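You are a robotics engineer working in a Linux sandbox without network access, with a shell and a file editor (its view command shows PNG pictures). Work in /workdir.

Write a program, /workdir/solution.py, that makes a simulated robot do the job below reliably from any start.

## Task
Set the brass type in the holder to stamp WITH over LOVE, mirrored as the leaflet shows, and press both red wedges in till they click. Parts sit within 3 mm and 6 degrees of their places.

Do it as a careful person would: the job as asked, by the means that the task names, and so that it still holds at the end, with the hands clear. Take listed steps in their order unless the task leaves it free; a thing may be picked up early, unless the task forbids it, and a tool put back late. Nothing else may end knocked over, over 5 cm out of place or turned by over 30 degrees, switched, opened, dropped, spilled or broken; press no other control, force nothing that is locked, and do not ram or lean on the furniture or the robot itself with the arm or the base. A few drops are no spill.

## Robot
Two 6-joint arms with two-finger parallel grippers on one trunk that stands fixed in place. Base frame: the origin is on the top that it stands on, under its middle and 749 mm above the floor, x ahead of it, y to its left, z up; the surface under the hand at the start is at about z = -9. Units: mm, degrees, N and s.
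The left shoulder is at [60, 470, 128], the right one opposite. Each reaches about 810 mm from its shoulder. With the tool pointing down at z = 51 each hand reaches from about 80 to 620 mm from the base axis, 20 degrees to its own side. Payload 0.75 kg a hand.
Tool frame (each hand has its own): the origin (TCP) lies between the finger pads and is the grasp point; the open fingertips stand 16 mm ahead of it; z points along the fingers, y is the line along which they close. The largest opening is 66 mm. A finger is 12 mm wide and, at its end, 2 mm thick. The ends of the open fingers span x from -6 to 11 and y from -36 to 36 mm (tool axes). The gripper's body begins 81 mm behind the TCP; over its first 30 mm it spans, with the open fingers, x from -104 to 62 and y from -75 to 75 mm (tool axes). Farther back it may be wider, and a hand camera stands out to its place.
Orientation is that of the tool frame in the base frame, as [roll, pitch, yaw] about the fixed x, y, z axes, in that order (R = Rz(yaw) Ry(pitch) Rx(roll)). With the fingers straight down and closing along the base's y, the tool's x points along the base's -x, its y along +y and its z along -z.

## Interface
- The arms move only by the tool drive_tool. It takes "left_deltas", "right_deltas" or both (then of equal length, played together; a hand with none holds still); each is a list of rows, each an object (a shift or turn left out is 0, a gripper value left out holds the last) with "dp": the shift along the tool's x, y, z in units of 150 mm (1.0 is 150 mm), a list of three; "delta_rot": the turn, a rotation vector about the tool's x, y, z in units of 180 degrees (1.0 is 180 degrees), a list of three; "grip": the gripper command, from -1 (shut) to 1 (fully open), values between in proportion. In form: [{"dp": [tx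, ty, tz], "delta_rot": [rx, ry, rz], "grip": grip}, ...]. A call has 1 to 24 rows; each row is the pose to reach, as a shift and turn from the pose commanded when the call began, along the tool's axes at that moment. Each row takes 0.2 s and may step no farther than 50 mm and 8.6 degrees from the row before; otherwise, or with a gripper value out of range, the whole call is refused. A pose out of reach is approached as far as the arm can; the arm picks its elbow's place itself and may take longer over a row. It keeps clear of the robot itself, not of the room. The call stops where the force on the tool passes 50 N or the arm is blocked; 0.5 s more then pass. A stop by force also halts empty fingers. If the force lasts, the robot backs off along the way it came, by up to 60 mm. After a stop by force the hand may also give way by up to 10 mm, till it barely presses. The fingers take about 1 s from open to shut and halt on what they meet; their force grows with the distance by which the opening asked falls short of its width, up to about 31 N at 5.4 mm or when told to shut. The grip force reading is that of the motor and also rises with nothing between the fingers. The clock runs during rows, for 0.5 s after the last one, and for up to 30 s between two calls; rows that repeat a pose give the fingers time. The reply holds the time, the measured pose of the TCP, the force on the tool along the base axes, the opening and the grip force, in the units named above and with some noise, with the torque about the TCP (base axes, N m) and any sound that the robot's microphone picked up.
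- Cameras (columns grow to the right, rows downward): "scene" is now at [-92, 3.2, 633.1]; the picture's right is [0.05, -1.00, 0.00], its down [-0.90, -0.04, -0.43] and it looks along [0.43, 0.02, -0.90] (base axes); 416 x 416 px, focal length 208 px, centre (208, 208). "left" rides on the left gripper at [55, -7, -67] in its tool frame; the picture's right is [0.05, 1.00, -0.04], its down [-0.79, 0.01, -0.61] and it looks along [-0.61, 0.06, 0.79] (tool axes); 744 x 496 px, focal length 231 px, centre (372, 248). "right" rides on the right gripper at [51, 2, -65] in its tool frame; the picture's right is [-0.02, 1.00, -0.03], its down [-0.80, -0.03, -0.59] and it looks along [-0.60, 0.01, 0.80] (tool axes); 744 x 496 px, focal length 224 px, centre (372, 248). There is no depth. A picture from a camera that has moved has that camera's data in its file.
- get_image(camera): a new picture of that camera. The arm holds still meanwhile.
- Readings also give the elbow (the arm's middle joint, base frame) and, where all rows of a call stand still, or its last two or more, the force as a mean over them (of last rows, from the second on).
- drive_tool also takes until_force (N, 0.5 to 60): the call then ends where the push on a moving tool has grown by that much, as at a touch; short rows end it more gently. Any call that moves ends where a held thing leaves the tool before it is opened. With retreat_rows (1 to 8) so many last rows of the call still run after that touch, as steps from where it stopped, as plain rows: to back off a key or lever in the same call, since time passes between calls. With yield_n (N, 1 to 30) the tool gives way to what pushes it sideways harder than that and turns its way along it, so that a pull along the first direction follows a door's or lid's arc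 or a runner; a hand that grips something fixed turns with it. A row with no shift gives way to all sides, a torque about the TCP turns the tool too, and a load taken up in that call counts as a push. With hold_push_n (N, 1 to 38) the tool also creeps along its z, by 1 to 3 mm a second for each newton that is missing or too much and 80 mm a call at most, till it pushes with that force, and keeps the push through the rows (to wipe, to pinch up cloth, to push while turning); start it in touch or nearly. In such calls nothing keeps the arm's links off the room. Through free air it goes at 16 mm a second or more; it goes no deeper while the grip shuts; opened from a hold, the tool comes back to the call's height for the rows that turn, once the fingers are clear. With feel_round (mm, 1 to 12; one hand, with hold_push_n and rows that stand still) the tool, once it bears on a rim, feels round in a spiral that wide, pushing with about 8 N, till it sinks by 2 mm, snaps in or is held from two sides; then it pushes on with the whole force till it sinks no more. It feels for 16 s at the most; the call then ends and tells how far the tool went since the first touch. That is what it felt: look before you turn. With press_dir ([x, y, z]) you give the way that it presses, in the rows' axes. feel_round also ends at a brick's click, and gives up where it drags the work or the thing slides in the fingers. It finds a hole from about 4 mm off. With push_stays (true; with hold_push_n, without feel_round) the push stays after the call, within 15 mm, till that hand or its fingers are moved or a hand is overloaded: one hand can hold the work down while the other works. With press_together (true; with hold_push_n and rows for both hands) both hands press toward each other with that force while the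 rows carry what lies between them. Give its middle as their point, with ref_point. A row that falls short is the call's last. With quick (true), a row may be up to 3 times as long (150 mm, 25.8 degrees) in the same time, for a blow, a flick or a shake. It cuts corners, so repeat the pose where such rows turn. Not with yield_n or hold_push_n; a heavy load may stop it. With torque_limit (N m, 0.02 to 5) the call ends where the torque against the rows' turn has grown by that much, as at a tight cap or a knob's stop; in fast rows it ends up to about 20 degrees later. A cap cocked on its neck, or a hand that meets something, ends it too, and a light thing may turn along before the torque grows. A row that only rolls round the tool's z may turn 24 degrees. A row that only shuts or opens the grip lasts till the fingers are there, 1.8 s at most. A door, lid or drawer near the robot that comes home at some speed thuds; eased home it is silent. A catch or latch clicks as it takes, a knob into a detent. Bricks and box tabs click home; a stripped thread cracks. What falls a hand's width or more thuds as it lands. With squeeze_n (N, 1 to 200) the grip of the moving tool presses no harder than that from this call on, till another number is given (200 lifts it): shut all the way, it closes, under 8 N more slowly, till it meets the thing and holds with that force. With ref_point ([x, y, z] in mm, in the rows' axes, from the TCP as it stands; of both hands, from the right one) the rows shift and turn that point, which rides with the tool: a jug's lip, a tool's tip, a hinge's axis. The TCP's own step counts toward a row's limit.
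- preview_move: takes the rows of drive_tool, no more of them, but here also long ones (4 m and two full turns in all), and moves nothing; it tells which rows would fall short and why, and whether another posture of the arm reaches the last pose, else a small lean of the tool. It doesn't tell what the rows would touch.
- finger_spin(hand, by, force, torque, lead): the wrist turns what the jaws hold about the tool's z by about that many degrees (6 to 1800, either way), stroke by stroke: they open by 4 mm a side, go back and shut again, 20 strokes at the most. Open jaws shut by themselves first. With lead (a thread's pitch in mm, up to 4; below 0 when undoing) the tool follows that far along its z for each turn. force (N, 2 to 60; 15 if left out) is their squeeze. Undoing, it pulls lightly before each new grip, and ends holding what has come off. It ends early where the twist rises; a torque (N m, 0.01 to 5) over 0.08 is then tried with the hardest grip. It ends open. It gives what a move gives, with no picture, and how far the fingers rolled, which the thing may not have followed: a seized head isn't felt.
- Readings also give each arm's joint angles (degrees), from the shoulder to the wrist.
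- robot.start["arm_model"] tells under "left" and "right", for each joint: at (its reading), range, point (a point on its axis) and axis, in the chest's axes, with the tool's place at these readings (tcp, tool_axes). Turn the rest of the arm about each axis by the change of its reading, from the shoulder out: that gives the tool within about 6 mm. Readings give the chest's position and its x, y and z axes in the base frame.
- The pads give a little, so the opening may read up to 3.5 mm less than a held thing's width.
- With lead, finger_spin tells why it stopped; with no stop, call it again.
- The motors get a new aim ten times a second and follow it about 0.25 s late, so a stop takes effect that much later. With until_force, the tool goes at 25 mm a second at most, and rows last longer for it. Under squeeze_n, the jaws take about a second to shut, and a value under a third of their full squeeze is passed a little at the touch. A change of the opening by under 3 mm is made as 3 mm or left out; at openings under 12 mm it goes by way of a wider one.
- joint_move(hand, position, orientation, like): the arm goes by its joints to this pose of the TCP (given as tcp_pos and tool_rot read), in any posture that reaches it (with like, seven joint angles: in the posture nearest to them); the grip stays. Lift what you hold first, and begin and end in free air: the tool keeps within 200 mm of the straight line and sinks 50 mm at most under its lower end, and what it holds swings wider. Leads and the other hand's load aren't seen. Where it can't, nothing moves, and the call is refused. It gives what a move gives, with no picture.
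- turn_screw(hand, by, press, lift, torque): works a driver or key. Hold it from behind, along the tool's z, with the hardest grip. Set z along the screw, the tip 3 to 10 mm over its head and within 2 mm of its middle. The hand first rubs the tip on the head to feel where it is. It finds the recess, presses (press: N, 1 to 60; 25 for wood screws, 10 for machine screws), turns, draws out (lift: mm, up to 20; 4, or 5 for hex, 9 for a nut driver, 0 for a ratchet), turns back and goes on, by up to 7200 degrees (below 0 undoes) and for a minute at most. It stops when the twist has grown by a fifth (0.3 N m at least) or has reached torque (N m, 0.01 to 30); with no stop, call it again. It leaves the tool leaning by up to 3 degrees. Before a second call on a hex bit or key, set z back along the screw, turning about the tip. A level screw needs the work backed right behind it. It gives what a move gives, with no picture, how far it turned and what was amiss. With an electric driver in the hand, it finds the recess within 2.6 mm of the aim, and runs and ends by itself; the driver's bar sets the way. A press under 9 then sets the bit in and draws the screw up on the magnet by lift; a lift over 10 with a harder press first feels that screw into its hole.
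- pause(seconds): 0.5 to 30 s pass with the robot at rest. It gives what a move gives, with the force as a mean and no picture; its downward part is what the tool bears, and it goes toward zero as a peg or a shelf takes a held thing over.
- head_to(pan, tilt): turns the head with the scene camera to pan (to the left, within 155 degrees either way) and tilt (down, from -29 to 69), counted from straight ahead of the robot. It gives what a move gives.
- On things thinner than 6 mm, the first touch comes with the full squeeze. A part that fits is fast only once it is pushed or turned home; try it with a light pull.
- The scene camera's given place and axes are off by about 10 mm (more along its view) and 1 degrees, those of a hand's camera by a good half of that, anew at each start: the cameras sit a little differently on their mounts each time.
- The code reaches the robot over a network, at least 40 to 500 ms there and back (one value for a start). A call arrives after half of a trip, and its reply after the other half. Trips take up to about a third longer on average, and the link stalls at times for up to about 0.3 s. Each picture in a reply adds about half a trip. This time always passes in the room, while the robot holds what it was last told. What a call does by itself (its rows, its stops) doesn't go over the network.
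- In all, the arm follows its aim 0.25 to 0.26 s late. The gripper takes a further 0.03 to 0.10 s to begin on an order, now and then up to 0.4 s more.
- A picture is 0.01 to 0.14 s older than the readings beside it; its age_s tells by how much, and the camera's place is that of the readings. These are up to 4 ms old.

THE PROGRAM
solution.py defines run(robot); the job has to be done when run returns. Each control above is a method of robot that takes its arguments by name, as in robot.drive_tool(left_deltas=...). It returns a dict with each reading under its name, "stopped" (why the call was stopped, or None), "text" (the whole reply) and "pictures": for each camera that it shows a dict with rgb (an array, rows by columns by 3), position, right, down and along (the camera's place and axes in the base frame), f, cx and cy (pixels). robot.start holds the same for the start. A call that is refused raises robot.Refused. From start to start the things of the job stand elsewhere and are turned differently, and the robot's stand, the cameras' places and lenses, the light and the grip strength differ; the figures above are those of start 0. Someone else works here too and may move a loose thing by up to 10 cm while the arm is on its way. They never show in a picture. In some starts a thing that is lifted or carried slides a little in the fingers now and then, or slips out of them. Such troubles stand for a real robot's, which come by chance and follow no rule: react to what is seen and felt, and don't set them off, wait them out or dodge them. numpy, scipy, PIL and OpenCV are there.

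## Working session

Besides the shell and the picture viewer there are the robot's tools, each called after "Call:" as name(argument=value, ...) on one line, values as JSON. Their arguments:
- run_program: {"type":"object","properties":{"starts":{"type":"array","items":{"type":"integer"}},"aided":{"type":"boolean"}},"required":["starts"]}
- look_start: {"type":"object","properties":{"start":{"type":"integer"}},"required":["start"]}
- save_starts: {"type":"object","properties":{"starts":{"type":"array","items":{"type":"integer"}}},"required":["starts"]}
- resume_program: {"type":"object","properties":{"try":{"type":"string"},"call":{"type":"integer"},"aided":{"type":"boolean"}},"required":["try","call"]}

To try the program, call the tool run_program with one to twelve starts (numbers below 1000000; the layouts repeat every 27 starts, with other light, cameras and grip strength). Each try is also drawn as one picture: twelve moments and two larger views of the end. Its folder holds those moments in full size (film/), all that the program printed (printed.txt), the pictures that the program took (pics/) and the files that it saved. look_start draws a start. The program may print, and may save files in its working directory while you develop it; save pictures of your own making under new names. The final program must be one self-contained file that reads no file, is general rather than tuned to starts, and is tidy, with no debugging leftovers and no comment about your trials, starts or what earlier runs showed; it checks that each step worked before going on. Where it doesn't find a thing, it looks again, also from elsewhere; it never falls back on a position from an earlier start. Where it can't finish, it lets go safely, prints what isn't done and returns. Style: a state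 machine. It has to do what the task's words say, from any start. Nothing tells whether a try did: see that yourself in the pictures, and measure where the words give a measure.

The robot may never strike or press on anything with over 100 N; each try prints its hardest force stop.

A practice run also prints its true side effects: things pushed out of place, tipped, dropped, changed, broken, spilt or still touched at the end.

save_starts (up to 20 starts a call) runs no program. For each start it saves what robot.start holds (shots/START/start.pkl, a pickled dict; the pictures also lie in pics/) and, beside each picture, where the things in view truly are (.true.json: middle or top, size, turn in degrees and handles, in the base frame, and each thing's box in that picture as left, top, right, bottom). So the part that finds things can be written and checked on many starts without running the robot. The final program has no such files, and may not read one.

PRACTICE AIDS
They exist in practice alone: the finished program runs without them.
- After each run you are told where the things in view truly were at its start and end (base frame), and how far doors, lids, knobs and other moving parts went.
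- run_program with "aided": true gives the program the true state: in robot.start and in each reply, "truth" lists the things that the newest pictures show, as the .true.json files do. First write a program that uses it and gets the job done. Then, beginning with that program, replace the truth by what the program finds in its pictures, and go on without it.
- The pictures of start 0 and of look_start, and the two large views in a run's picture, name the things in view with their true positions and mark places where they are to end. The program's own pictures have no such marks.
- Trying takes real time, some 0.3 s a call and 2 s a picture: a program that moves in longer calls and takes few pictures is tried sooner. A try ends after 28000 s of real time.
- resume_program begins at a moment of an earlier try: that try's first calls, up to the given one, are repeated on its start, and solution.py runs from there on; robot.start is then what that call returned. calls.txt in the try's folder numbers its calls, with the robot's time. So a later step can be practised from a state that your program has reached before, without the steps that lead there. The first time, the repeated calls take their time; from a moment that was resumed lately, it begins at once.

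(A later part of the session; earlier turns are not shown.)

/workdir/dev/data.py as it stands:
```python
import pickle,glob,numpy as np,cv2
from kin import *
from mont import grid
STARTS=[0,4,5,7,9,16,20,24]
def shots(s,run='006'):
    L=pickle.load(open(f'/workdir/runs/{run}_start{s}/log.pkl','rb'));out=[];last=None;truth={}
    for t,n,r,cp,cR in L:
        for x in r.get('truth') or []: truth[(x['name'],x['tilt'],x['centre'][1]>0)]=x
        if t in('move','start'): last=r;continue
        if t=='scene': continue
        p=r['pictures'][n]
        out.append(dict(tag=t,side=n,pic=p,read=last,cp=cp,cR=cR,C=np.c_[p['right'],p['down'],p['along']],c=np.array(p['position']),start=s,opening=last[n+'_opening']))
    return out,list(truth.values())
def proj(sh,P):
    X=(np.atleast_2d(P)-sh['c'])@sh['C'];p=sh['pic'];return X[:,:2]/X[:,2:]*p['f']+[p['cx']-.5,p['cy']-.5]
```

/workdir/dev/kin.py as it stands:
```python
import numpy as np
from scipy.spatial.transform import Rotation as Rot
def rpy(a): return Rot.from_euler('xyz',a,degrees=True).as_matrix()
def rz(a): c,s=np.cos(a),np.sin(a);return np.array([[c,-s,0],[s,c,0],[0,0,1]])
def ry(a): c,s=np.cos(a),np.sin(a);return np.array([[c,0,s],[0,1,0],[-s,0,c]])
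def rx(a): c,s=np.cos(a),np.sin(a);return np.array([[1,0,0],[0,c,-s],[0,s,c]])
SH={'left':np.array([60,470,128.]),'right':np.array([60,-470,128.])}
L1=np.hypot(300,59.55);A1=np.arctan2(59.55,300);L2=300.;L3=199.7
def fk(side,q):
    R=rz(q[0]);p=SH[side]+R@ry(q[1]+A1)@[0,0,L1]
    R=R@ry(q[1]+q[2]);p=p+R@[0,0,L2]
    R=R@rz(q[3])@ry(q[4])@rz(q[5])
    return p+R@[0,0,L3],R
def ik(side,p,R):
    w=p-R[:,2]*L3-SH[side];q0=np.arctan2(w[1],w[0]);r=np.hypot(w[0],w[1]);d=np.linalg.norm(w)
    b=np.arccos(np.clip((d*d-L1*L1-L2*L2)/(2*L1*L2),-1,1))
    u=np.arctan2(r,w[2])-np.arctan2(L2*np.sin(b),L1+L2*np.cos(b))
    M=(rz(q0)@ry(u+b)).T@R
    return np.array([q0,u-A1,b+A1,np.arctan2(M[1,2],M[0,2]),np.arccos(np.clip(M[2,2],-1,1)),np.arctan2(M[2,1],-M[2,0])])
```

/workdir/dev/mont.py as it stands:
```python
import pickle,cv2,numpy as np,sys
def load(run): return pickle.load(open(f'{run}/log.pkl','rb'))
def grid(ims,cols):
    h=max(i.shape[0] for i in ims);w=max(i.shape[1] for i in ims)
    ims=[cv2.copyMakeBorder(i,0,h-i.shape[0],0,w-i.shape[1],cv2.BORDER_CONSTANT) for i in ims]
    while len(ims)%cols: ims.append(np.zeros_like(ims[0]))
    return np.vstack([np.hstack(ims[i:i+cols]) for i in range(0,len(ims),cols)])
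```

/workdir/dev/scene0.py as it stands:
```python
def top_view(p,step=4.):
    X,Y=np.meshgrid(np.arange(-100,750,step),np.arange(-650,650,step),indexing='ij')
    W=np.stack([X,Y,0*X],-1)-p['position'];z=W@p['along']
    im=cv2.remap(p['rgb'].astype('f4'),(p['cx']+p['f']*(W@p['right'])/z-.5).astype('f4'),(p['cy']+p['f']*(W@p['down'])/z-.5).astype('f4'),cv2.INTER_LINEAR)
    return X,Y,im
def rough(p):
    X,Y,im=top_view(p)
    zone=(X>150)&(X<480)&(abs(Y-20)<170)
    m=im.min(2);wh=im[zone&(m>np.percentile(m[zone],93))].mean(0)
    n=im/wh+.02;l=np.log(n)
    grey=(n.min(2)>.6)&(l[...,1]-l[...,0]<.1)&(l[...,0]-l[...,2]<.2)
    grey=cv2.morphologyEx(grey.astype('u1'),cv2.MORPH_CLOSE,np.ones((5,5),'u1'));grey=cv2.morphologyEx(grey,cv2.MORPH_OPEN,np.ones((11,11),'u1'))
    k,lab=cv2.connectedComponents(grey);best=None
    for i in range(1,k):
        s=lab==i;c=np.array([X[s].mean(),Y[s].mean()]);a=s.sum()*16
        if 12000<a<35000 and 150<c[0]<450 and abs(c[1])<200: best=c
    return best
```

View /workdir/v/a.png

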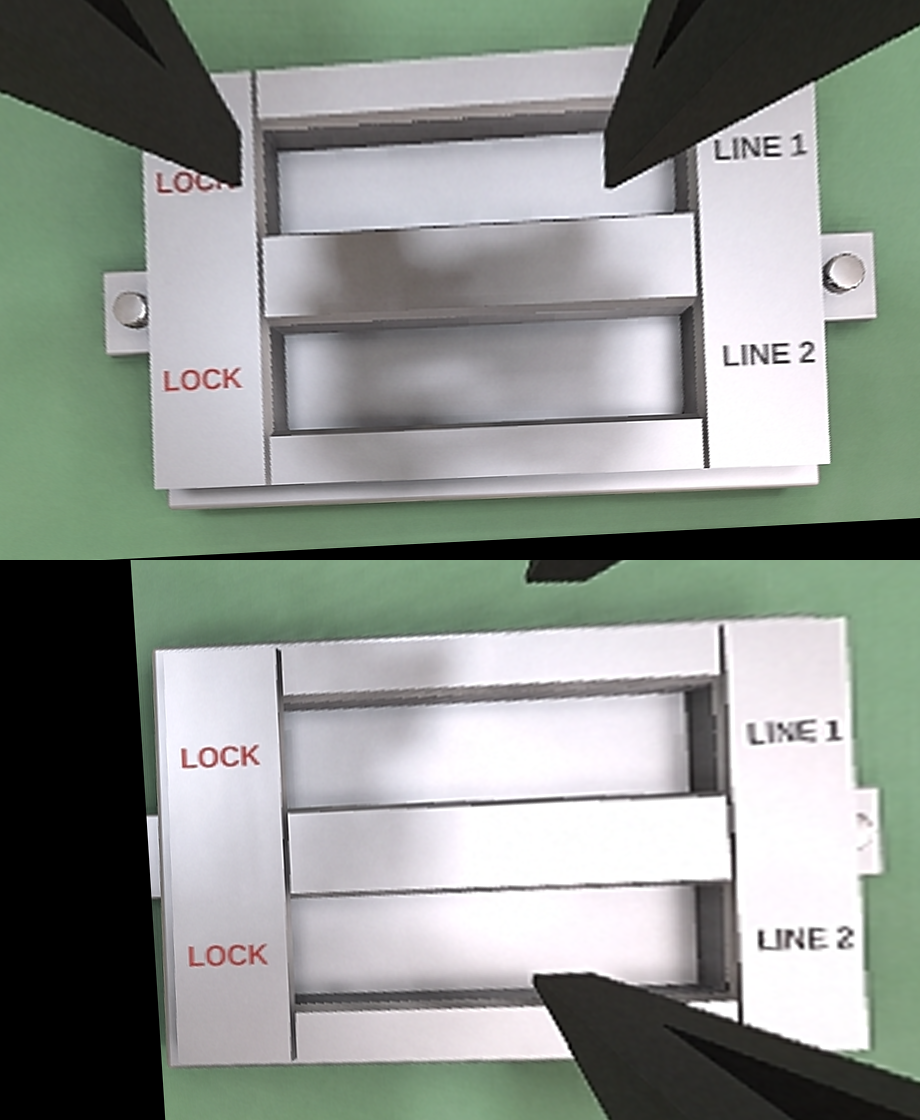

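```bash
mkdir -p /workdir/src; cd /workdir/src; cat > 00_head.py <<'E'
"""Sets the brass type WITH over LOVE in the holder and locks both lines with their wedges.

Lengths are in mm and poses are 4 x 4 matrices. The arms' readings are too rough for this job,
so every grasp and every insertion is steered by the hand's camera, which sees the fingers,
the part and the holder in one picture.
"""
import itertools
from dataclasses import dataclass, field
from functools import lru_cache

import cv2
import numpy as np
from scipy.spatial import ConvexHull
from scipy.spatial.transform import Rotation

E
cat > 10_geometry.py <<'E'

# ------------------------------------------------------------------------------- geometry

DEG = np.pi / 180
UP = np.array([0.0, 0.0, 1.0])


def pose(position=(0, 0, 0), rotation=np.eye(3)):
    out = np.eye(4)
    out[:3, :3], out[:3, 3] = rotation, position
    return out


def spin(vector):
    return cv2.Rodrigues(np.asarray(vector, float))[0]


def spin_of(rotation):
    return Rotation.from_matrix(rotation).as_rotvec()


def rot_x(angle):
    return spin((angle, 0, 0))


def rot_y(angle):
    return spin((0, angle, 0))


def rot_z(angle):
    return spin((0, 0, angle))


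def inverse(frame):
    return pose(-frame[:3, :3].T @ frame[:3, 3], frame[:3, :3].T)


def apply(frame, points):
    return np.asarray(points) @ frame[:3, :3].T + frame[:3, 3]


def shifted(frame, shift):
    return pose(frame[:3, 3] + shift, frame[:3, :3])


def nudged(frame, step):
    """The frame shifted by step[:3] and turned about its origin by step[3:], in outer axes."""
    return pose(frame[:3, 3] + step[:3], spin(step[3:6]) @ frame[:3, :3])


def difference(new, old):
    """The step that nudges old to new."""
    return np.r_[new[:3, 3] - old[:3, 3], spin_of(new[:3, :3] @ old[:3, :3].T)]


def norm(vectors):
    return np.linalg.norm(vectors, axis=-1)


def unit(vectors):
    return vectors / np.maximum(norm(vectors), 1e-9)[..., None]


def yaw_of(frame, axis=0):
    return np.arctan2(frame[1, axis], frame[0, axis])


def spread(mm, degrees):
    """Standard deviations of a pose, from one or three values each for shift and turn."""
    return np.r_[np.broadcast_to(mm, 3), np.broadcast_to(degrees, 3) * DEG]


def box(xs, ys, zs):
    return np.array(list(itertools.product(xs, ys, zs)), float)


class Solid:
    """A convex body: its corners, and its planes with normals . x + offsets <= 0 inside."""

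    def __init__(self, corners, planes=None):
        self.corners = np.asarray(corners, float)
        if planes is None:
            planes = np.unique(ConvexHull(self.corners).equations.round(5), axis=0)
        self.normals, self.offsets = planes[:, :3], planes[:, 3]

    def at(self, frame, margin=0.0, scale=1.0):
        normals = self.normals @ frame[:3, :3].T
        offsets = self.offsets * scale - normals @ frame[:3, 3] - margin
        return Solid(apply(frame, self.corners * scale), np.c_[normals, offsets])

    def hides(self, points):
        """Which of the points this body covers, seen from the origin."""
        slope = points @ self.normals.T
        slope[np.abs(slope) < 1e-9] = 1e-9
        crossing = -self.offsets / slope
        enter = np.where(slope < 0, crossing, 0).max(1)
        leave = np.where(slope > 0, crossing, 1).min(1)
        return np.maximum(enter, 0) < np.minimum(leave, 1)

    def faces(self):
        """The corners of each face, anticlockwise from outside."""
        for normal, offset in zip(self.normals, self.offsets):
            ring = self.corners[np.abs(self.corners @ normal + offset) < 0.01]
            spokes = ring - ring.mean(0)
            yield ring[np.argsort(np.arctan2(spokes @ np.cross(normal, spokes[0]), spokes @ spokes[0]))]

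E
cat > 20_tracking.py <<'E'

# ------------------------------------------------------------------- fitting models to pictures

BRIGHT, DARK, RED, BRASS, METAL = range(5)
EDGE_CONTRAST = np.array([0.035, 0.05, 0.035, 0.03, 0.02])


class View:
    """One picture. Each of its layers is high on one kind of surface."""

    def __init__(self, picture):
        self.rgb = picture["rgb"].astype(np.float32)
        self.focal = picture["f"]
        self.centre = np.array([picture["cx"], picture["cy"]]) - 0.5
        self.size = np.array(self.rgb.shape[1::-1])
        axes = np.c_[picture["right"], picture["down"], picture["along"]]
        self.given = pose(picture["position"], spin(spin_of(axes)))
        self.pose = self.given
        self.covers = []
        red, green, blue = cv2.split(cv2.GaussianBlur(self.rgb, (0, 0), 0.6))
        light = 0.4 * red + 0.5 * green + 0.1 * blue
        self.level = cv2.GaussianBlur(light, (0, 0), 2.0) + 25
        self.layers = [light, -light, red - 1.4 * green, 0.8 * (red - 1.5 * blue),
                       0.7 * red + 0.5 * blue - green]

    def project(self, points):
        """Pixels of points that are given in the camera's frame."""
        return points[..., :2] / np.maximum(points[..., 2:], 1.0) * self.focal + self.centre

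    def rays(self, pixels):
        flat = (np.asarray(pixels, float) - self.centre) / self.focal
        return np.concatenate([flat, np.ones_like(flat[..., :1])], -1) @ self.pose[:3, :3].T

    def on_plane(self, pixels, height):
        rays = self.rays(pixels)
        return self.pose[:3, 3] + rays * (height - self.pose[2, 3]) / np.minimum(rays[..., 2:], -0.02)

    def shows(self, points, covers=()):
        """Which points, given in the camera's frame, are in the picture and not covered."""
        pixels = self.project(points)
        seen = (points[:, 2] > 15) & np.all((pixels > 3) & (pixels < self.size - 4), 1)
        for solid in (*self.covers, *covers):
            seen[seen] = ~solid.hides(points[seen])
        return seen


def sample(layer, pixels):
    return cv2.remap(layer, pixels.astype(np.float32), None, cv2.INTER_CUBIC,
                     borderMode=cv2.BORDER_REPLICATE)


class Model:
    """Points along a thing's edges. Each borders on a face that is high in one layer of a view."""

    def __init__(self, solids=()):
        self.solids = list(solids)
        self.table = np.zeros((0, 13))

    def add_edge(self, start, end, normal, layer, spacing, other=(0, 0, 0), trim=0.5):
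        """The face lies to the left of the edge. With the other face's normal, the edge counts
        only where it is part of the outline."""
        start, end = np.asarray(start, float), np.asarray(end, float)
        length, way = norm(end - start), unit(end - start)
        count = max(1, round((length - 2 * trim) / spacing))
        along = trim + (np.arange(count) + 0.5) / count * (length - 2 * trim)
        rest = np.tile(np.r_[way, normal, other, layer], (count, 1))
        self.table = np.r_[self.table, np.c_[start + along[:, None] * way, rest]]

    def add_ring(self, ring, normal, layer, spacing, trim=0.5):
        for start, end in zip(ring, np.roll(ring, -1, 0)):
            self.add_edge(start, end, normal, layer, spacing, trim=trim)

    def add_outline(self, solid, layer, spacing, skip=None):
        for normal, ring in zip(solid.normals, solid.faces()):
            if skip is not None and normal @ skip > 0.99:
                continue
            for start, end in zip(ring, np.roll(ring, -1, 0)):
                away = np.abs(solid.normals @ (start + end) / 2 + solid.offsets)
                other = solid.normals[np.argmin(away + (solid.normals @ normal > 0.9999))]
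                self.add_edge(start, end, normal, layer, spacing, other)

    def visible(self, view, frame, scale, covers=()):
        """The edge points in sight (camera frame), their normals in the picture and their layers."""
        turn = frame[:3, :3].T
        points = apply(frame, self.table[:, :3] * scale)
        sight = unit(points)
        seen = np.sum(self.table[:, 6:9] @ turn * sight, 1) < -0.05
        seen &= np.sum(self.table[:, 9:12] @ turn * sight, 1) >= -0.05
        own = [solid.at(frame, -0.05, scale) for solid in self.solids]
        seen[seen] = view.shows(points[seen], (*covers, *own))
        points = points[seen]
        way = unit(view.project(points + 0.1 * self.table[seen, 3:6] @ turn) - view.project(points))
        return points, np.c_[way[:, 1], -way[:, 0]], self.table[seen, 12].astype(int)


def find_edges(view, pixels, normals, layers, reach):
    """How far along its normal each point's nearest clear edge lies; NaN where there is none."""
    steps = np.arange(-reach - 1.5, reach + 1.6, 0.5)
    lines = pixels[:, None] + steps[:, None] * normals[:, None]
    aside = 0.7 * normals[:, None, ::-1] * (1, -1)
    values = np.zeros(lines.shape[:2])
    for layer in np.unique(layers):
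        rows = layers == layer
        values[rows] = sum(sample(view.layers[layer], lines[rows] + side * aside[rows])
                           for side in (-1, 1)) / 2
    slope = values[:, 2:] - values[:, :-2]
    before, peak, after = slope[:, :-2], slope[:, 1:-1], slope[:, 2:]
    strength = peak / sample(view.level, lines[:, 2:-2]) / EDGE_CONTRAST[layers, None]
    strength *= (peak >= before) & (peak > after) & (strength > 1)
    best = np.argmax(np.sqrt(np.abs(strength)) * np.exp(-(steps[2:-2] / reach) ** 2), 1)
    at = np.arange(len(best)), best
    bend = np.minimum(before[at] - 2 * peak[at] + after[at], -1e-6)
    return np.where(strength[at] > 0, steps[2 + best] + 0.25 * (before[at] - after[at]) / bend, np.nan)


def edge_slopes(view, points, normals, origin):
    """How the points move along their normals in the picture when the model is nudged."""
    depth = points[:, 2:]
    shift = np.c_[normals, -np.sum(normals * points[:, :2], 1, keepdims=True) / depth] * view.focal / depth
    return np.c_[shift, np.cross(points - origin, shift)]


@dataclass
class Fit:
    """A model's pose in a camera's frame, with what the picture says for it."""
    frame: np.ndarray
    support: float = 0.0
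    count: int = 0
    information: np.ndarray = field(default_factory=lambda: np.zeros((6, 6)))


def fit_model(view, model, frame, scale, doubt, reaches=(6, 4, 3, 2, 2), covers=(), prior=None):
    """Draws a model on to the edges of a picture. doubt is the covariance about the prior pose."""
    prior = frame if prior is None else prior
    stiffness = np.diag(np.r_[np.zeros(6), np.full(len(EDGE_CONTRAST), 1 / 0.2 ** 2)])
    stiffness[:6, :6] = np.linalg.inv(doubt)
    fit = Fit(frame)
    for reach in reaches:
        points, normals, layers = model.visible(view, frame, scale, covers)
        if len(points) < 12:
            return Fit(frame)
        gaps = find_edges(view, view.project(points), normals, layers, reach)
        found = ~np.isnan(gaps)
        if found.sum() < 8:
            return Fit(frame, count=len(points))
        bloom = np.eye(len(EDGE_CONTRAST))[layers]
        slopes, gaps = np.c_[edge_slopes(view, points, normals, frame[:3, 3]), bloom][found], gaps[found]
        pull = stiffness[:, :6] @ difference(prior, frame)
        rest = gaps
        for width in (reach, reach / 2, reach / 3, reach / 4):
            weights = 1 / (1 + (rest / width) ** 2) / (0.3 * reach) ** 2
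            normal_matrix = slopes.T @ (slopes * weights[:, None])
            step = np.linalg.solve(normal_matrix + stiffness, slopes.T @ (weights * gaps) + pull)
            rest = gaps - slopes @ step
        frame = nudged(frame, step)
        coupling = normal_matrix[:6, 6:]
        lost = coupling @ np.linalg.solve((normal_matrix + stiffness)[6:, 6:], coupling.T)
        fit = Fit(frame, np.exp(-rest ** 2).sum() / len(points), len(points), normal_matrix[:6, :6] - lost)
    return fit


def rough_poses(view, model, frame, scale, turns, shifts, count, covers=(), blur=2.0):
    """Of the model's poses under all these turns and shifts, those that lie best on edges."""
    gradients = {}
    results = []
    for turn in turns:
        turned = nudged(frame, np.r_[0, 0, 0, turn])
        points, normals, layers = model.visible(view, turned, scale, covers)
        score = np.zeros(len(shifts))
        for layer in np.unique(layers):
            if layer not in gradients:
                smooth = cv2.GaussianBlur(view.layers[layer], (0, 0), blur)
                slope = np.dstack(np.gradient(smooth)[::-1]) * blur / view.level[..., None]
                gradients[layer] = slope / (norm(slope)[..., None] + 1.5 * EDGE_CONTRAST[layer])
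            rows = np.flatnonzero(layers == layer)[::1 + len(points) // 150]
            pixels = view.project(points[rows] + shifts[:, None]).round().astype(int)
            pixels = np.clip(pixels, 0, view.size - 1)
            score += np.sum(gradients[layer][pixels[..., 1], pixels[..., 0]] * normals[rows], (1, 2))
        score /= np.ceil(max(len(points), 1) / (1 + len(points) // 150))
        for _ in range(count):
            best = np.argmax(score)
            results.append((score[best], shifted(turned, shifts[best])))
            score[norm(shifts - shifts[best]) < 6] = -np.inf
    return [found for _, found in sorted(results, key=lambda result: -result[0])[:count]]

E
cd ../dev; cat > lib.py <<'E'
import glob,os
for _f in sorted(glob.glob('/workdir/src/*.py')):
    exec(compile(open(_f).read(),_f,'exec'))
from data import shots,STARTS,grid
import pickle
np.set_printoptions(precision=2,suppress=True,linewidth=200)
def draw(view,items,crop=None,z=2):
    im=cv2.resize(view.rgb.astype('u1')[...,::-1],None,fx=z,fy=z,interpolation=cv2.INTER_CUBIC)
    for model,frame,scale,covers in items:
        P,N,Ly=model.visible(view,frame,scale,covers)
        if not len(P): continue
        u=view.project(P);g=find_edges(view,u,N,Ly,2)
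        for p,e in zip(u,g):
            cv2.circle(im,tuple(np.round(((p+.5)*z-.5)*16).astype(int)),16,(0,255,0) if abs(e)<.8 else (0,0,255),-1,cv2.LINE_AA,4)
    if crop is not None:
        x,y,w,h=[int(v) for v in crop];im=cv2.copyMakeBorder(im,400*z,400*z,400*z,400*z,cv2.BORDER_CONSTANT)[(y+400)*z:(y+400+h)*z,(x+400)*z:(x+400+w)*z]
    return im[::-1,::-1].copy()
def read_pose(r,n): return pose(r[n+'_tcp_pos'],Rotation.from_euler('xyz',r[n+'_tool_rot'],degrees=True).as_matrix())
E
cat > fit_fingers.py <<'E'
from lib import *
from scipy.optimize import least_squares
# params: half tip width, far slope, near slope, tip thickness, outer slope, inner slope, gap offset
def segs(th,o):
    w,k1,k2,t,m,e,g=th;out=[]
    for s in (1,-1):
        y=o/2+g
        pts=np.array([[-w-k1*40,y+e*40,-24],[-w,y,16],[w,y,16],[w,y+t,16],[w+k2*18,y+t+m*18,-2]])*[1,s,1]
        for i in (0,1,3):
            a,b=pts[i],pts[i+1]
            out.append((a,b) if s<0 else (b,a))
    return out
def model(th,o):
    M=Model()
    for a,b in segs(th,o): M.add_edge(a,b,(.6,0,-.8),DARK,1.0,trim=1)
    return M
th=np.array([4.5,.25,.25,2,.3,.01,0])
cams=[]
for s in STARTS:
    S,T=shots(s)
    for n in ('left','right'):
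        H=[x for x in S if x['side']==n and x['tag']=='holder']
        V=[(View(x['pic']),x['opening']) for x in H[:6]]
        for v,_ in V: v.rgb=v.rgb.astype('u1');v.layers=v.layers[:2]
        G=inverse(V[0][0].given)@read_pose(H[0]['read'],n)
        v,o=V[0];sh=box(*[np.arange(-12,12.1,1)]*2,np.arange(-12,12.1,2))
        fr=max((fit_model(v,model(th,o),f,1,np.diag(spread(5,.5)**2),prior=G) for f in rough_poses(v,model(th,o),G,1,[np.zeros(3)],sh,2)),key=lambda f:f.support).frame
        cams.append([V,G,fr])
for it,reach in enumerate((8,6,4,3,2,2)):
    obs=[]
    for ci,(V,G,fr) in enumerate(cams):
        for v,o in V:
            for j,(a,b) in enumerate(segs(th,o)):
                M=Model();M.add_edge(a,b,(.6,0,-.8),DARK,1.5,trim=1);P,N,Ly=M.visible(v,fr,1)
                u=v.project(P);g=find_edges(v,u,N,Ly,reach);ok=~np.isnan(g)
                obs.append((ci,v,o,j,(u+N*g[:,None])[ok]))
    def res(x):
        fr=[nudged(c[1],x[7+6*i:13+6*i]) for i,c in enumerate(cams)];out=[];sg={}
        for ci,v,o,j,u in obs:
            if o not in sg: sg[o]=segs(x[:7],o)
            a,b=v.project(apply(fr[ci],sg[o][j]));d=(b-a)/np.hypot(*(b-a))
            out.append((u-a)@[d[1],-d[0]])
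        out.append((x[7:].reshape(-1,6)/spread(3,.4)).ravel()*.5)
        return np.concatenate(out)
    x=np.r_[th,np.concatenate([difference(c[2],c[1]) for c in cams])]
    r=least_squares(res,x,loss='soft_l1',f_scale=.5,x_scale='jac',max_nfev=5);th=r.x[:7]
    for i,c in enumerate(cams): c[2]=nudged(c[1],r.x[7+6*i:13+6*i])
    print(reach,np.round(th,3).tolist(),np.median(abs(r.fun)),len(r.fun))
D=np.array([difference(inverse(c[2]),inverse(c[1]))/spread(1,1) for c in cams]);print(D,D.mean(0),D.std(0))
cv2.imwrite('../v/a.png',grid([draw(c[0][k][0],[(model(th,c[0][k][1]),c[2],1,())],(222,170,300,200)) for c,k in zip(cams[::3],(0,1,2,3,4,5))],3))
E
time python3 fit_fingers.py
```

```text
8 [5.009, 0.331, 0.246, 2.117, 0.305, 0.077, 0.197] 0.4905252639006468 8345
6 [4.968, 0.314, 0.249, 2.053, 0.316, 0.083, 0.225] 0.1392027259409123 8536
4 [4.927, 0.362, 0.2, 1.767, 0.447, 0.102, -0.057] 0.08660505395155484 8531
3 [4.929, 0.362, 0.199, 1.747, 0.45, 0.102, -0.055] 0.08153519143166722 8525
2 [4.929, 0.362, 0.199, 1.747, 0.45, 0.102, -0.055] 0.08253485909175683 8521
2 [4.93, 0.362, 0.199, 1.744, 0.449, 0.102, -0.055] 0.08209843951926898 8521
[[ 1.12 -1.02 -0.53 -0.14  0.13  0.42]
 [ 2.99 -0.86 -8.48 -0.   -0.02  0.5 ]
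 [ 0.25  1.91  3.11 -0.26  0.12 -0.39]
 [ 2.04  2.46 -5.53  0.33 -0.14  0.02]
 [-8.14  3.61  0.9   0.16  0.09  0.1 ]
 [-8.01 -1.44 -5.38  0.15 -0.17 -0.23]
 [-2.27  0.1   3.35  0.51 -0.07  0.17]
 [ 1.28  3.74 -2.18  0.4   0.24 -0.15]
 [-4.6  -1.12  3.16 -0.13 -0.69 -0.05]
 [ 0.93 -3.29  0.36 -0.21 -0.06 -0.25]
 [-3.65  3.32  2.56 -0.6   0.35 -0.71]
 [-5.96 -0.45 -3.16 -0.24 -0.66  0.64]
 [-3.36  6.05  6.99 -0.28 -0.17 -0.22]
 [ 1.64  2.86 -9.22  0.7  -0.26  0.43]
 [-0.71  5.99 -4.27  0.08  0.51 -0.27]
 [ 4.99 -1.63 -0.88  0.03  0.62  0.58]] [-1.34  1.26 -1.2   0.03 -0.01  0.04] [3.82 2.76 4.43 0.32 0.35 0.38]
real	0m22.556s
user	0m26.011s
sys	0m0.608s
```

View /workdir/v/a.png

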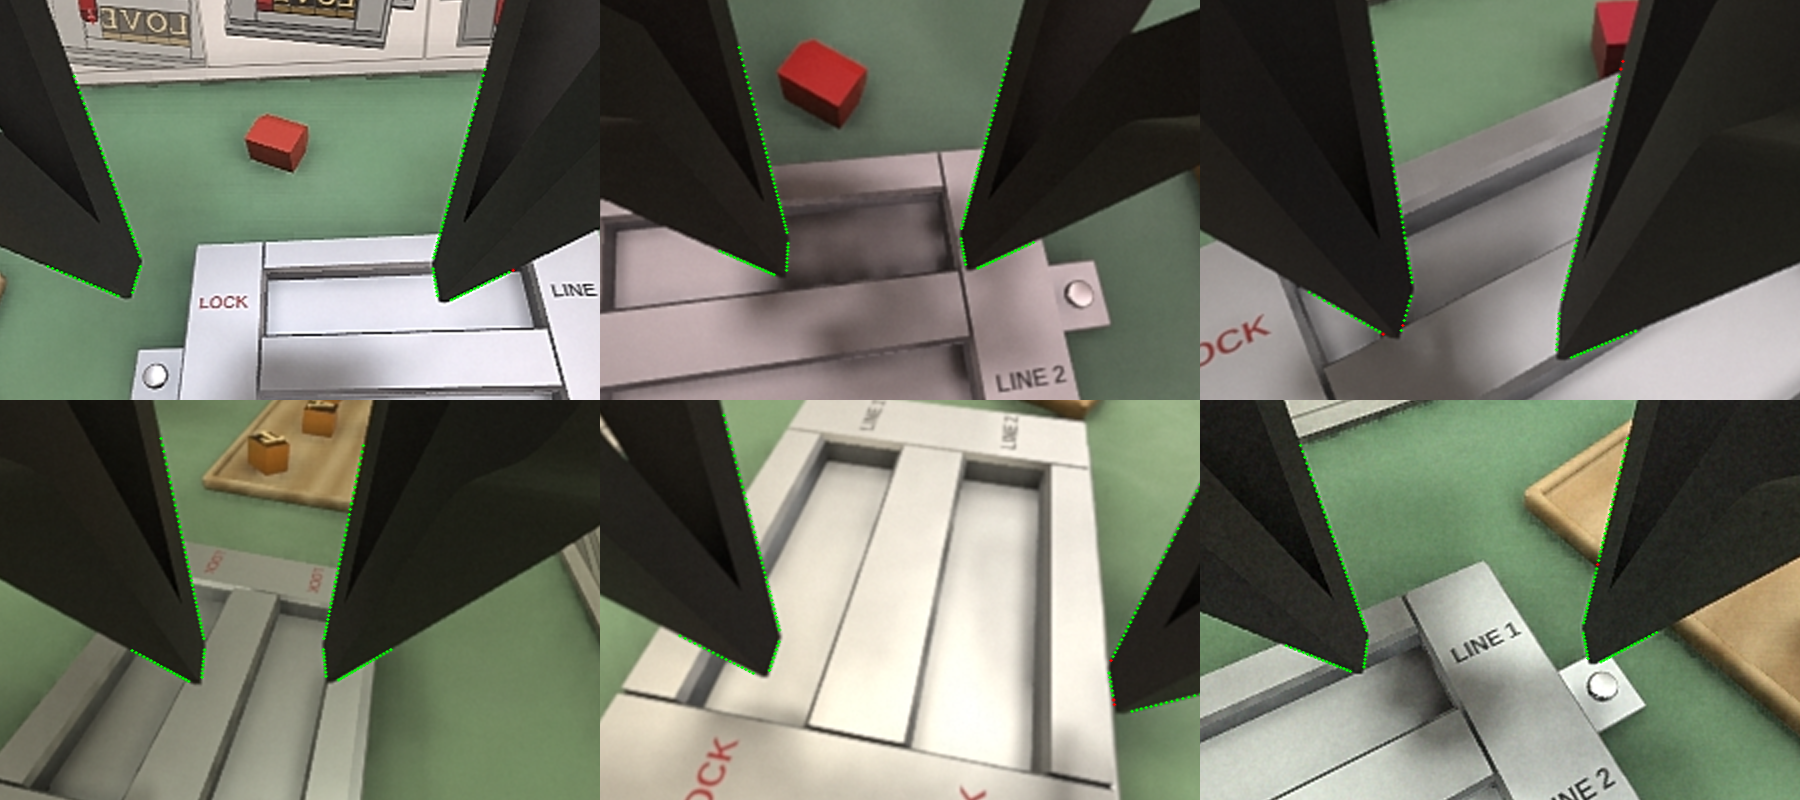

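```bash
cd /workdir/src; cat > 30_models.py <<'E'

# ------------------------------------------------------------------------- shapes of the things

FINGER_TIP = 16.0
FINGER_EDGE = np.array([(-19.4, 4.03, -24), (-4.93, -0.05, 16), (4.93, -0.05, 16),
                        (4.93, 1.69, 16), (8.51, 9.77, -2)])
FINGER = [Solid(np.r_[FINGER_EDGE, [(-5, 2, 16), (-27, 5, -45), (22, 5, -45), (-27, 24, -45),
                                    (22, 24, -45), (15, 20, -22)]] * (1, side, 1)) for side in (1, -1)]


def finger_model(opening):
    model = Model()
    for side in (1, -1):
        corners = (FINGER_EDGE + (0, opening / 2, 0)) * (1, side, 1)
        for first in (0, 1, 3):
            model.add_edge(*corners[first:first + 2][::-side], (0.6, 0, -0.8), DARK, 1.0, trim=1.0)
    return model


def finger_solids(tool, opening, margin):
    return [solid.at(tool @ pose((0, side * opening / 2, 0)), margin)
            for side, solid in zip((1, -1), FINGER)]


def rectangle(x_from, x_to, y_from, y_to, height):
    return np.array([(x_from, y_from, height), (x_to, y_from, height),
                     (x_to, y_to, height), (x_from, y_to, height)], float)

E
cd ../dev; cat > mounts.py <<'E'
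from lib import *
out={}
for s in STARTS:
    S,T=shots(s)
    for n in ('left','right'):
        H=[x for x in S if x['side']==n]
        Gs=[inverse(pose(x['c'],spin(spin_of(x['C']))))@read_pose(x['read'],n) for x in H]
        G=nudged(Gs[0],np.mean([difference(g,Gs[0]) for g in Gs],0))
        fr=[]
        for x in H[:2]+H[-8:]:
            v=View(x['pic']);o=x['opening'];sh=box(*[np.arange(-14,14.1,1.5)]*2,np.arange(-21,21.1,3))
            f=max((fit_model(v,finger_model(o),f,1,np.diag(spread(6,.4)**2),prior=G) for f in rough_poses(v,finger_model(o),G,1,[np.zeros(3)],sh,2)),key=lambda f:f.support)
            fr.append(np.r_[difference(f.frame,G),f.support])
        fr=np.array(fr);print(s,n,np.median(fr[:,:6],0)/spread(1,1),fr[:,:6].std(0)/spread(1,1),fr[:,6].min().round(2))
        out[s,n]=(G,nudged(G,np.median(fr[:,:6],0)))
pickle.dump(out,open('mounts.pkl','wb'))
E
python3 mounts.py
cat > fit_holder.py <<'E'
from lib import *
import time
exec(open('scene0.py').read())
MO=pickle.load(open('mounts.pkl','rb'))
names='a b c d e g A B A2 B2 z2 lx ly lz'.split()
th=np.array([51.5,12.9,24,9,1.2,3,82,50,86,54,-1,105,12,-7.])
def holder(th,sp=4):
    a,b,c,d,e,g,A,B,A2,B2,z2,lx,ly,lz=th
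    def bar(x0,x1,y0,y1,ex0=0,ex1=0,ey0=0,ey1=0):
        return Solid(np.r_[box((x0,x1),(y0,y1),(0,d-g)),box((x0+ex0,x1-ex1),(y0+ey0,y1-ey1),(d,))])
    M=Model([bar(-a-e,a+e,-c+b,c-b,ey0=e,ey1=e),bar(-a-e,a+e,c+b,B,ey0=e),bar(-a-e,a+e,-B,-c-b,ey1=e),bar(a,A,-B,B,ex0=e),bar(-A,-a,-B,B,ex1=e),Solid(box((-A2,A2),(-B2,B2),(-10,z2)))])
    def ring(r,layer,ns):
        for s,t,n in zip(r,np.roll(r,-1,0),ns):
            if n: M.add_edge(s,t,UP,layer,(norm(t-s)-3)/n,trim=1.5)
    for y in (c,-c):
        ring(rectangle(-a,a,y-b,y+b,0),BRIGHT,(25,10,25,10))
        ring(rectangle(-a-e,a+e,y-b-e,y+b+e,d)[::-1],BRIGHT,(25,10,25,10))
    ring(rectangle(-A,A,-B,B,d),BRIGHT,(30,20,30,20))
    ring(rectangle(-A2,A2,-B2,B2,z2),METAL,(30,20,30,20))
    ring(rectangle(A2+2,lx,-ly,ly,lz),METAL,(4,6,4,0));ring(rectangle(-lx,-A2-2,-ly,ly,lz),METAL,(4,0,4,6))
    return M
if __name__=='__main__':
    items=[]
    for s in STARTS:
        S,T=shots(s);h=rough(pickle.load(open(f'../shots/{s}/start.pkl','rb'))['pictures']['scene'])
        sc=np.mean([t['size'][1] for t in T if t['name'][7] in 'withlove' and 'letter' in t['name']])/25
        for x in S:
            if x['tag']!='holder': continue
            v=View(x['pic']);G,Mo=MO[s,x['side']];v.pose=v.given@G@inverse(Mo);v.covers=finger_solids(Mo,x['opening'],1.5)
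            fr=inverse(v.pose)@pose((*h,4),rot_z(-90*DEG));R=v.pose[:3,:3]
            M=holder(th);t0=time.time()
            c=rough_poses(v,M,fr,sc,[R.T@UP*a*DEG for a in range(-21,22,3)],box(*[np.arange(-40,40.1,2.5)]*2,np.arange(-24,25,8))@R,6,blur=2.5)
            F=[fit_model(v,M,f,sc,np.diag(spread(10,5)**2),(10,8,6,4,3,2,2)) for f in c];f=max(F,key=lambda f:f.support)
            items.append([x,sc,f.frame,f.support])
        print(s,sc,np.array([i[3] for i in items[-16:]]),round(time.time()-t0,2))
    pickle.dump([(i[0]['start'],i[1],i[2]) for i in items],open('hinit.pkl','wb'))
    ims=[]
    for x,sc,fr,_ in items[1::22]:
        v=View(x['pic']);v.covers=finger_solids(MO[x['start'],x['side']][1],x['opening'],1.5);ims.append(draw(v,[(holder(th),fr,sc,())],(150,0,444,330)))
    cv2.imwrite('../v/a.png',grid(ims,2))
E
time python3 fit_holder.py
```

```text
0 left [ 1.21  0.58  1.55 -0.07 -0.05 -0.39] [0.01 0.04 0.24 0.05 0.05 0.05] 0.98
0 right [ 1.01 -2.47  8.62 -0.04  0.26 -0.35] [0.03 0.03 0.1  0.05 0.06 0.04] 0.97
4 left [-2.63  2.15 -2.09 -0.02 -0.45  0.17] [0.05 0.05 0.18 0.06 0.12 0.08] 0.9
4 right [-1.4  -1.51  6.14  0.15  0.37  0.12] [0.03 0.07 0.23 0.12 0.06 0.09] 0.94
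5 left [-3.12 -6.12 -5.53 -0.08  0.06  0.06] [0.02 0.03 0.14 0.02 0.04 0.04] 0.93
5 right [ 0.02 -9.87 -0.27  0.12  0.08  0.29] [0.01 0.03 0.12 0.04 0.07 0.06] 0.9
7 left [ 1.21  0.33 -3.98  0.07  0.3   0.17] [0.01 0.04 0.13 0.05 0.1  0.06] 0.95
7 right [-3.29  0.67  3.02 -0.05  0.34  0.33] [0.03 0.04 0.19 0.12 0.07 0.07] 0.93
9 left [ 1.13 -2.63 -5.44  0.52 -0.22  0.01] [0.03 0.06 0.13 0.09 0.05 0.04] 0.97
9 right [ 2.7   0.94 -0.49 -0.02 -0.06  0.01] [0.02 0.04 0.13 0.05 0.1  0.08] 0.96
16 left [-3.69 -1.6  -4.59 -0.15 -0.79  0.22] [0.03 0.03 0.09 0.03 0.06 0.04] 0.95
16 right [ 0.85 -7.24 -1.62  0.56  0.23 -0.63] [0.02 0.05 0.1  0.11 0.07 0.02] 0.93
20 left [-5.94  0.1  -7.88  0.23 -0.38 -0.01] [0.03 0.04 0.15 0.08 0.05 0.06] 0.9
20 right [-0.93 -4.27  8.8   0.25  0.61  0.01] [0.03 0.04 0.14 0.12 0.07 0.05] 0.96
24 left [-5.77 -3.22  2.9  -0.33 -0.13  0.33] [0.03 0.07 0.22 0.07 0.03 0.03] 0.94
24 right [ 1.12  3.49  3.43 -0.15  0.09 -0.66] [0.03 0.02 0.1  0.05 0.05 0.03] 0.95
0 1.04 [0.66 0.67 0.65 0.82 0.67 0.65 0.79 0.75 0.73 0.63 0.67 0.79 0.68 0.64 0.71 0.65] 1.03
4 1.0 [0.68 0.64 0.61 0.81 0.76 0.64 0.54 0.74 0.67 0.65 0.66 0.69 0.63 0.64 0.69 0.81] 1.06
5 1.08 [0.62 0.66 0.66 0.87 0.7  0.6  0.76 0.62 0.76 0.68 0.66 0.87 0.7  0.63 0.72 0.76] 0.83
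7 1.08 [0.65 0.61 0.56 0.77 0.68 0.68 0.7  0.75 0.67 0.58 0.61 0.75 0.66 0.61 0.57 0.8 ] 0.92
9 0.92 [0.71 0.67 0.67 0.85 0.75 0.71 0.58 0.76 0.74 0.73 0.68 0.69 0.76 0.7  0.77 0.77] 0.9
16 1.04 [0.62 0.6  0.64 0.82 0.67 0.69 0.69 0.71 0.65 0.63 0.7  0.82 0.72 0.65 0.73 0.76] 0.63
20 1.04 [0.65 0.6  0.56 0.73 0.67 0.64 0.69 0.77 0.73 0.63 0.71 0.81 0.64 0.64 0.63 0.81] 1.0
24 1.04 [0.7  0.64 0.59 0.83 0.72 0.65 0.75 0.72 0.74 0.68 0.67 0.66 0.73 0.66 0.7  0.71] 0.88
real	1m59.095s
user	1m56.937s
sys	0m2.332s
```

View /workdir/v/a.png

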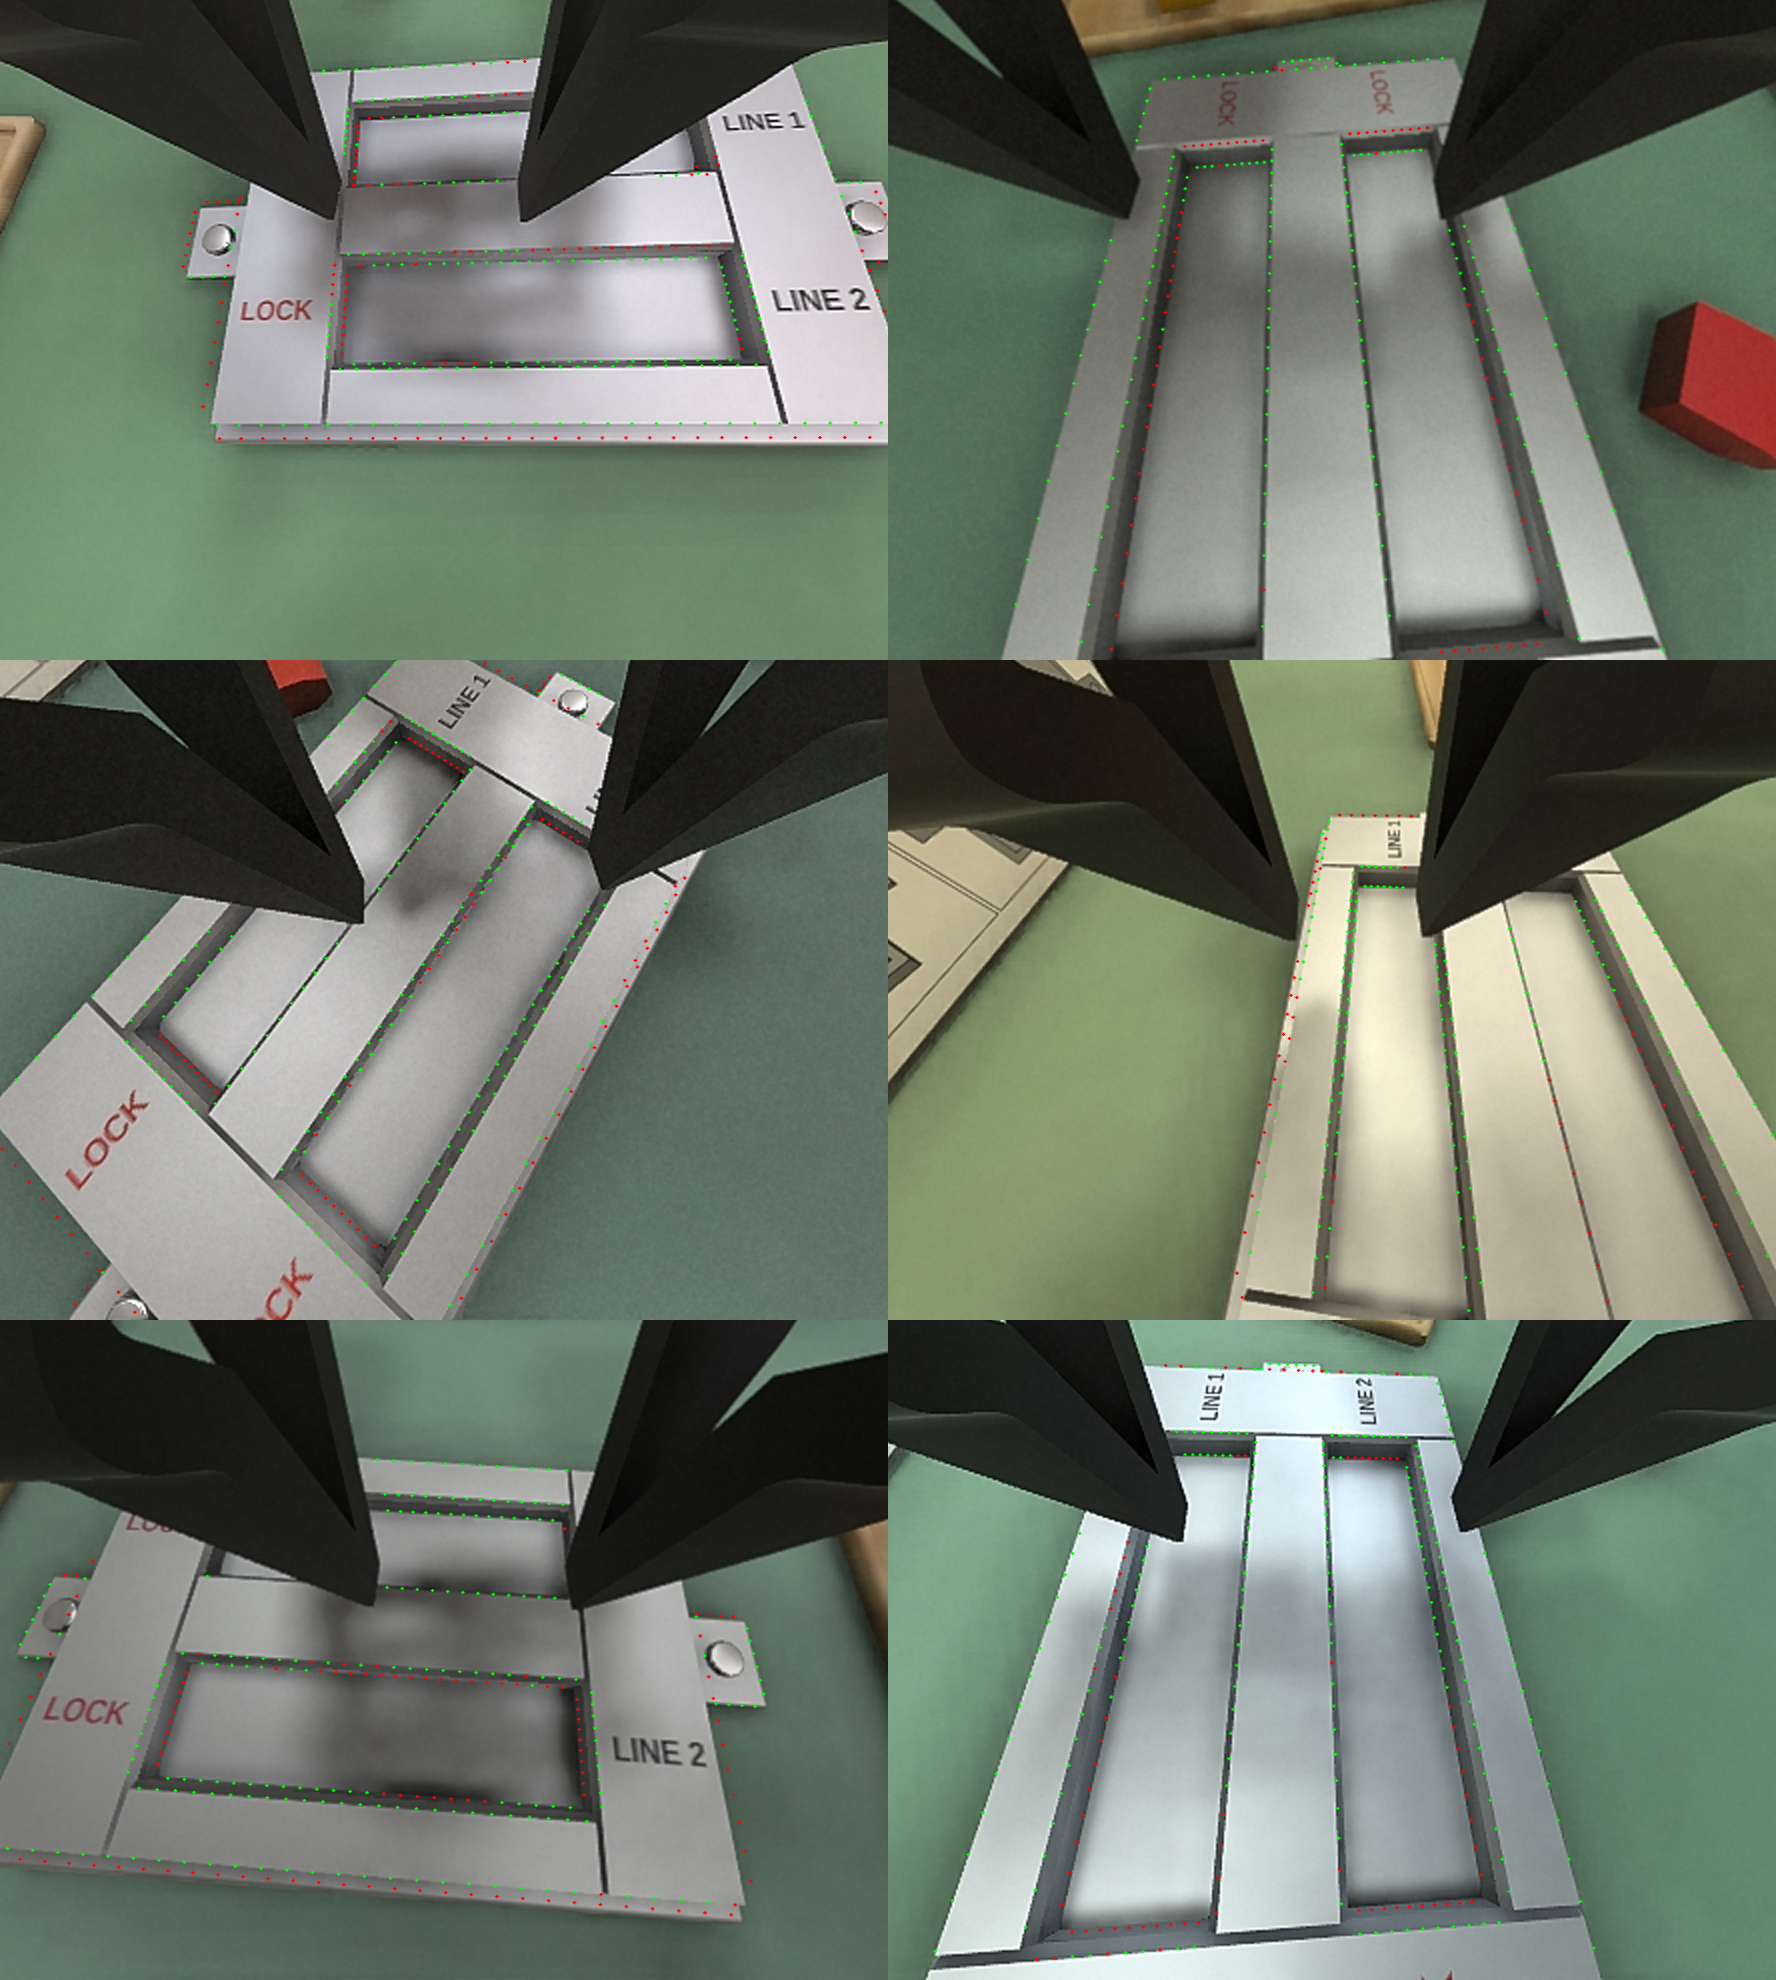

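```bash
cd /workdir/dev; cat > refine.py <<'E'
from lib import *
def refine(build,th,items,fixed,reaches,prior=2.0,doubt=None):
    """items: [view, scale, frame]; refines shape parameters with free poses"""
    th=np.array(th,float);th0=th.copy();n=len(th)
    doubt=np.diag(spread(10,5)**2) if doubt is None else doubt
    for reach in reaches:
        M=build(th);dP=np.stack([(build(th+np.eye(n)[j]*1e-3).table[:,:3]-M.table[:,:3])/1e-3 for j in range(n)],-1)
        H=np.eye(n)/prior**2;g=(th0-th)/prior**2;sup=[]
        for j in fixed: H[j,j]+=1e9
        for it in items:
            v,sc,fr=it[:3]
            pr,db=(it[3],it[4]) if len(it)>3 else (fr,doubt)
            f=fit_model(v,M,fr,sc,db,(reach,reach),prior=pr);it[2]=fr=f.frame;sup.append(f.support)
            P,N,Ly=M.visible(v,fr,sc)
            if len(P)<12: continue
            allP=apply(fr,M.table[:,:3]*sc);idx=np.flatnonzero(np.isin(allP[:,0]+7*allP[:,1],P[:,0]+7*P[:,1]))
            if len(idx)!=len(P): idx=np.array([np.argmin(norm(allP-p)) for p in P])
            e=find_edges(v,v.project(P),N,Ly,reach);ok=~np.isnan(e)
            J=np.c_[edge_slopes(v,P,N,fr[:3,3]),np.eye(5)[Ly]][ok];e=e[ok]
            Jt=np.einsum('ni,nij->nj',J[:,:3]@fr[:3,:3],dP[idx[ok]])*sc
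            w=1/(1+(e/(reach/3))**2)/(.3*reach)**2
            K=np.diag(np.r_[np.zeros(6),[25]*5]);K[:6,:6]=np.linalg.inv(db)
            A=J.T@(J*w[:,None])+K;B=J.T@(Jt*w[:,None]);b=J.T@(w*e)+K[:,:6]@difference(pr,fr)
            H+=Jt.T@(Jt*w[:,None])-B.T@np.linalg.solve(A,B);g+=Jt.T@(w*e)-B.T@np.linalg.solve(A,b)
        th+=np.linalg.solve(H,g)
    return th,np.array(sup)
E
cat > fit_holder2.py <<'E'
from fit_holder import *
from refine import refine
init=pickle.load(open('hinit.pkl','rb'));print(names);res=[];out=[]
for s in STARTS:
    S,T=shots(s);items=[]
    for x,i in zip([x for x in S if x['tag']=='holder'],[i for i in init if i[0]==s]):
        v=View(x['pic']);v.covers=finger_solids(MO[s,x['side']][1],x['opening'],1.5);items.append([v,i[1],i[2]])
    t,sup=refine(holder,th,items,[2],(5,5,4,3,3,2,2,2));print(s,items[0][1],t,sup.mean().round(2),sup.min().round(2));res.append(t)
    out+=[(s,i[1],i[2]) for i in items]
print(np.mean(res,0).round(2).tolist());pickle.dump(out,open('hfit.pkl','wb'))
E
time python3 fit_holder2.py
```

```text
['a', 'b', 'c', 'd', 'e', 'g', 'A', 'B', 'A2', 'B2', 'z2', 'lx', 'ly', 'lz']
0 1.04 [ 51.17  12.83  24.     9.9    1.56   3.    80.16  50.07  84.79  55.81  -2.22 106.51  11.57  -8.33] 0.87 0.68
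4 1.0 [ 51.1   12.85  24.     9.94   1.51   3.    80.15  50.12  84.3   55.34  -0.91 106.67  11.58  -8.44] 0.86 0.74
5 1.08 [ 51.22  12.87  24.     9.98   1.5    3.    80.22  50.09  84.74  55.62  -2.28 106.52  11.54  -8.15] 0.88 0.6
7 1.08 [ 51.23  12.91  24.    10.08   1.45   3.    80.13  50.08  84.37  55.57  -1.01 106.72  11.58  -8.34] 0.87 0.75
9 0.92 [ 51.21  12.89  24.    10.07   1.5    3.    80.16  50.06  84.59  55.34  -0.87 106.83  11.57  -8.41] 0.89 0.58
16 1.04 [ 51.26  12.91  24.    10.01   1.46   3.    80.92  50.08  84.67  55.78  -2.68 106.26  11.4   -7.6 ] 0.82 0.67
20 1.04 [ 51.2   12.9   24.    10.1    1.48   3.    80.16  50.09  84.25  55.41  -0.85 106.51  11.54  -8.02] 0.88 0.75
24 1.04 [ 51.14  12.86  24.    10.07   1.53   3.    80.04  50.03  84.38  55.43  -1.17 106.74  11.56  -8.5 ] 0.89 0.76
[51.19, 12.88, 24.0, 10.02, 1.5, 3.0, 80.24, 50.08, 84.51, 55.54, -1.5, 106.59, 11.54, -8.22]
real	0m8.214s
user	0m7.844s
sys	0m0.453s
```

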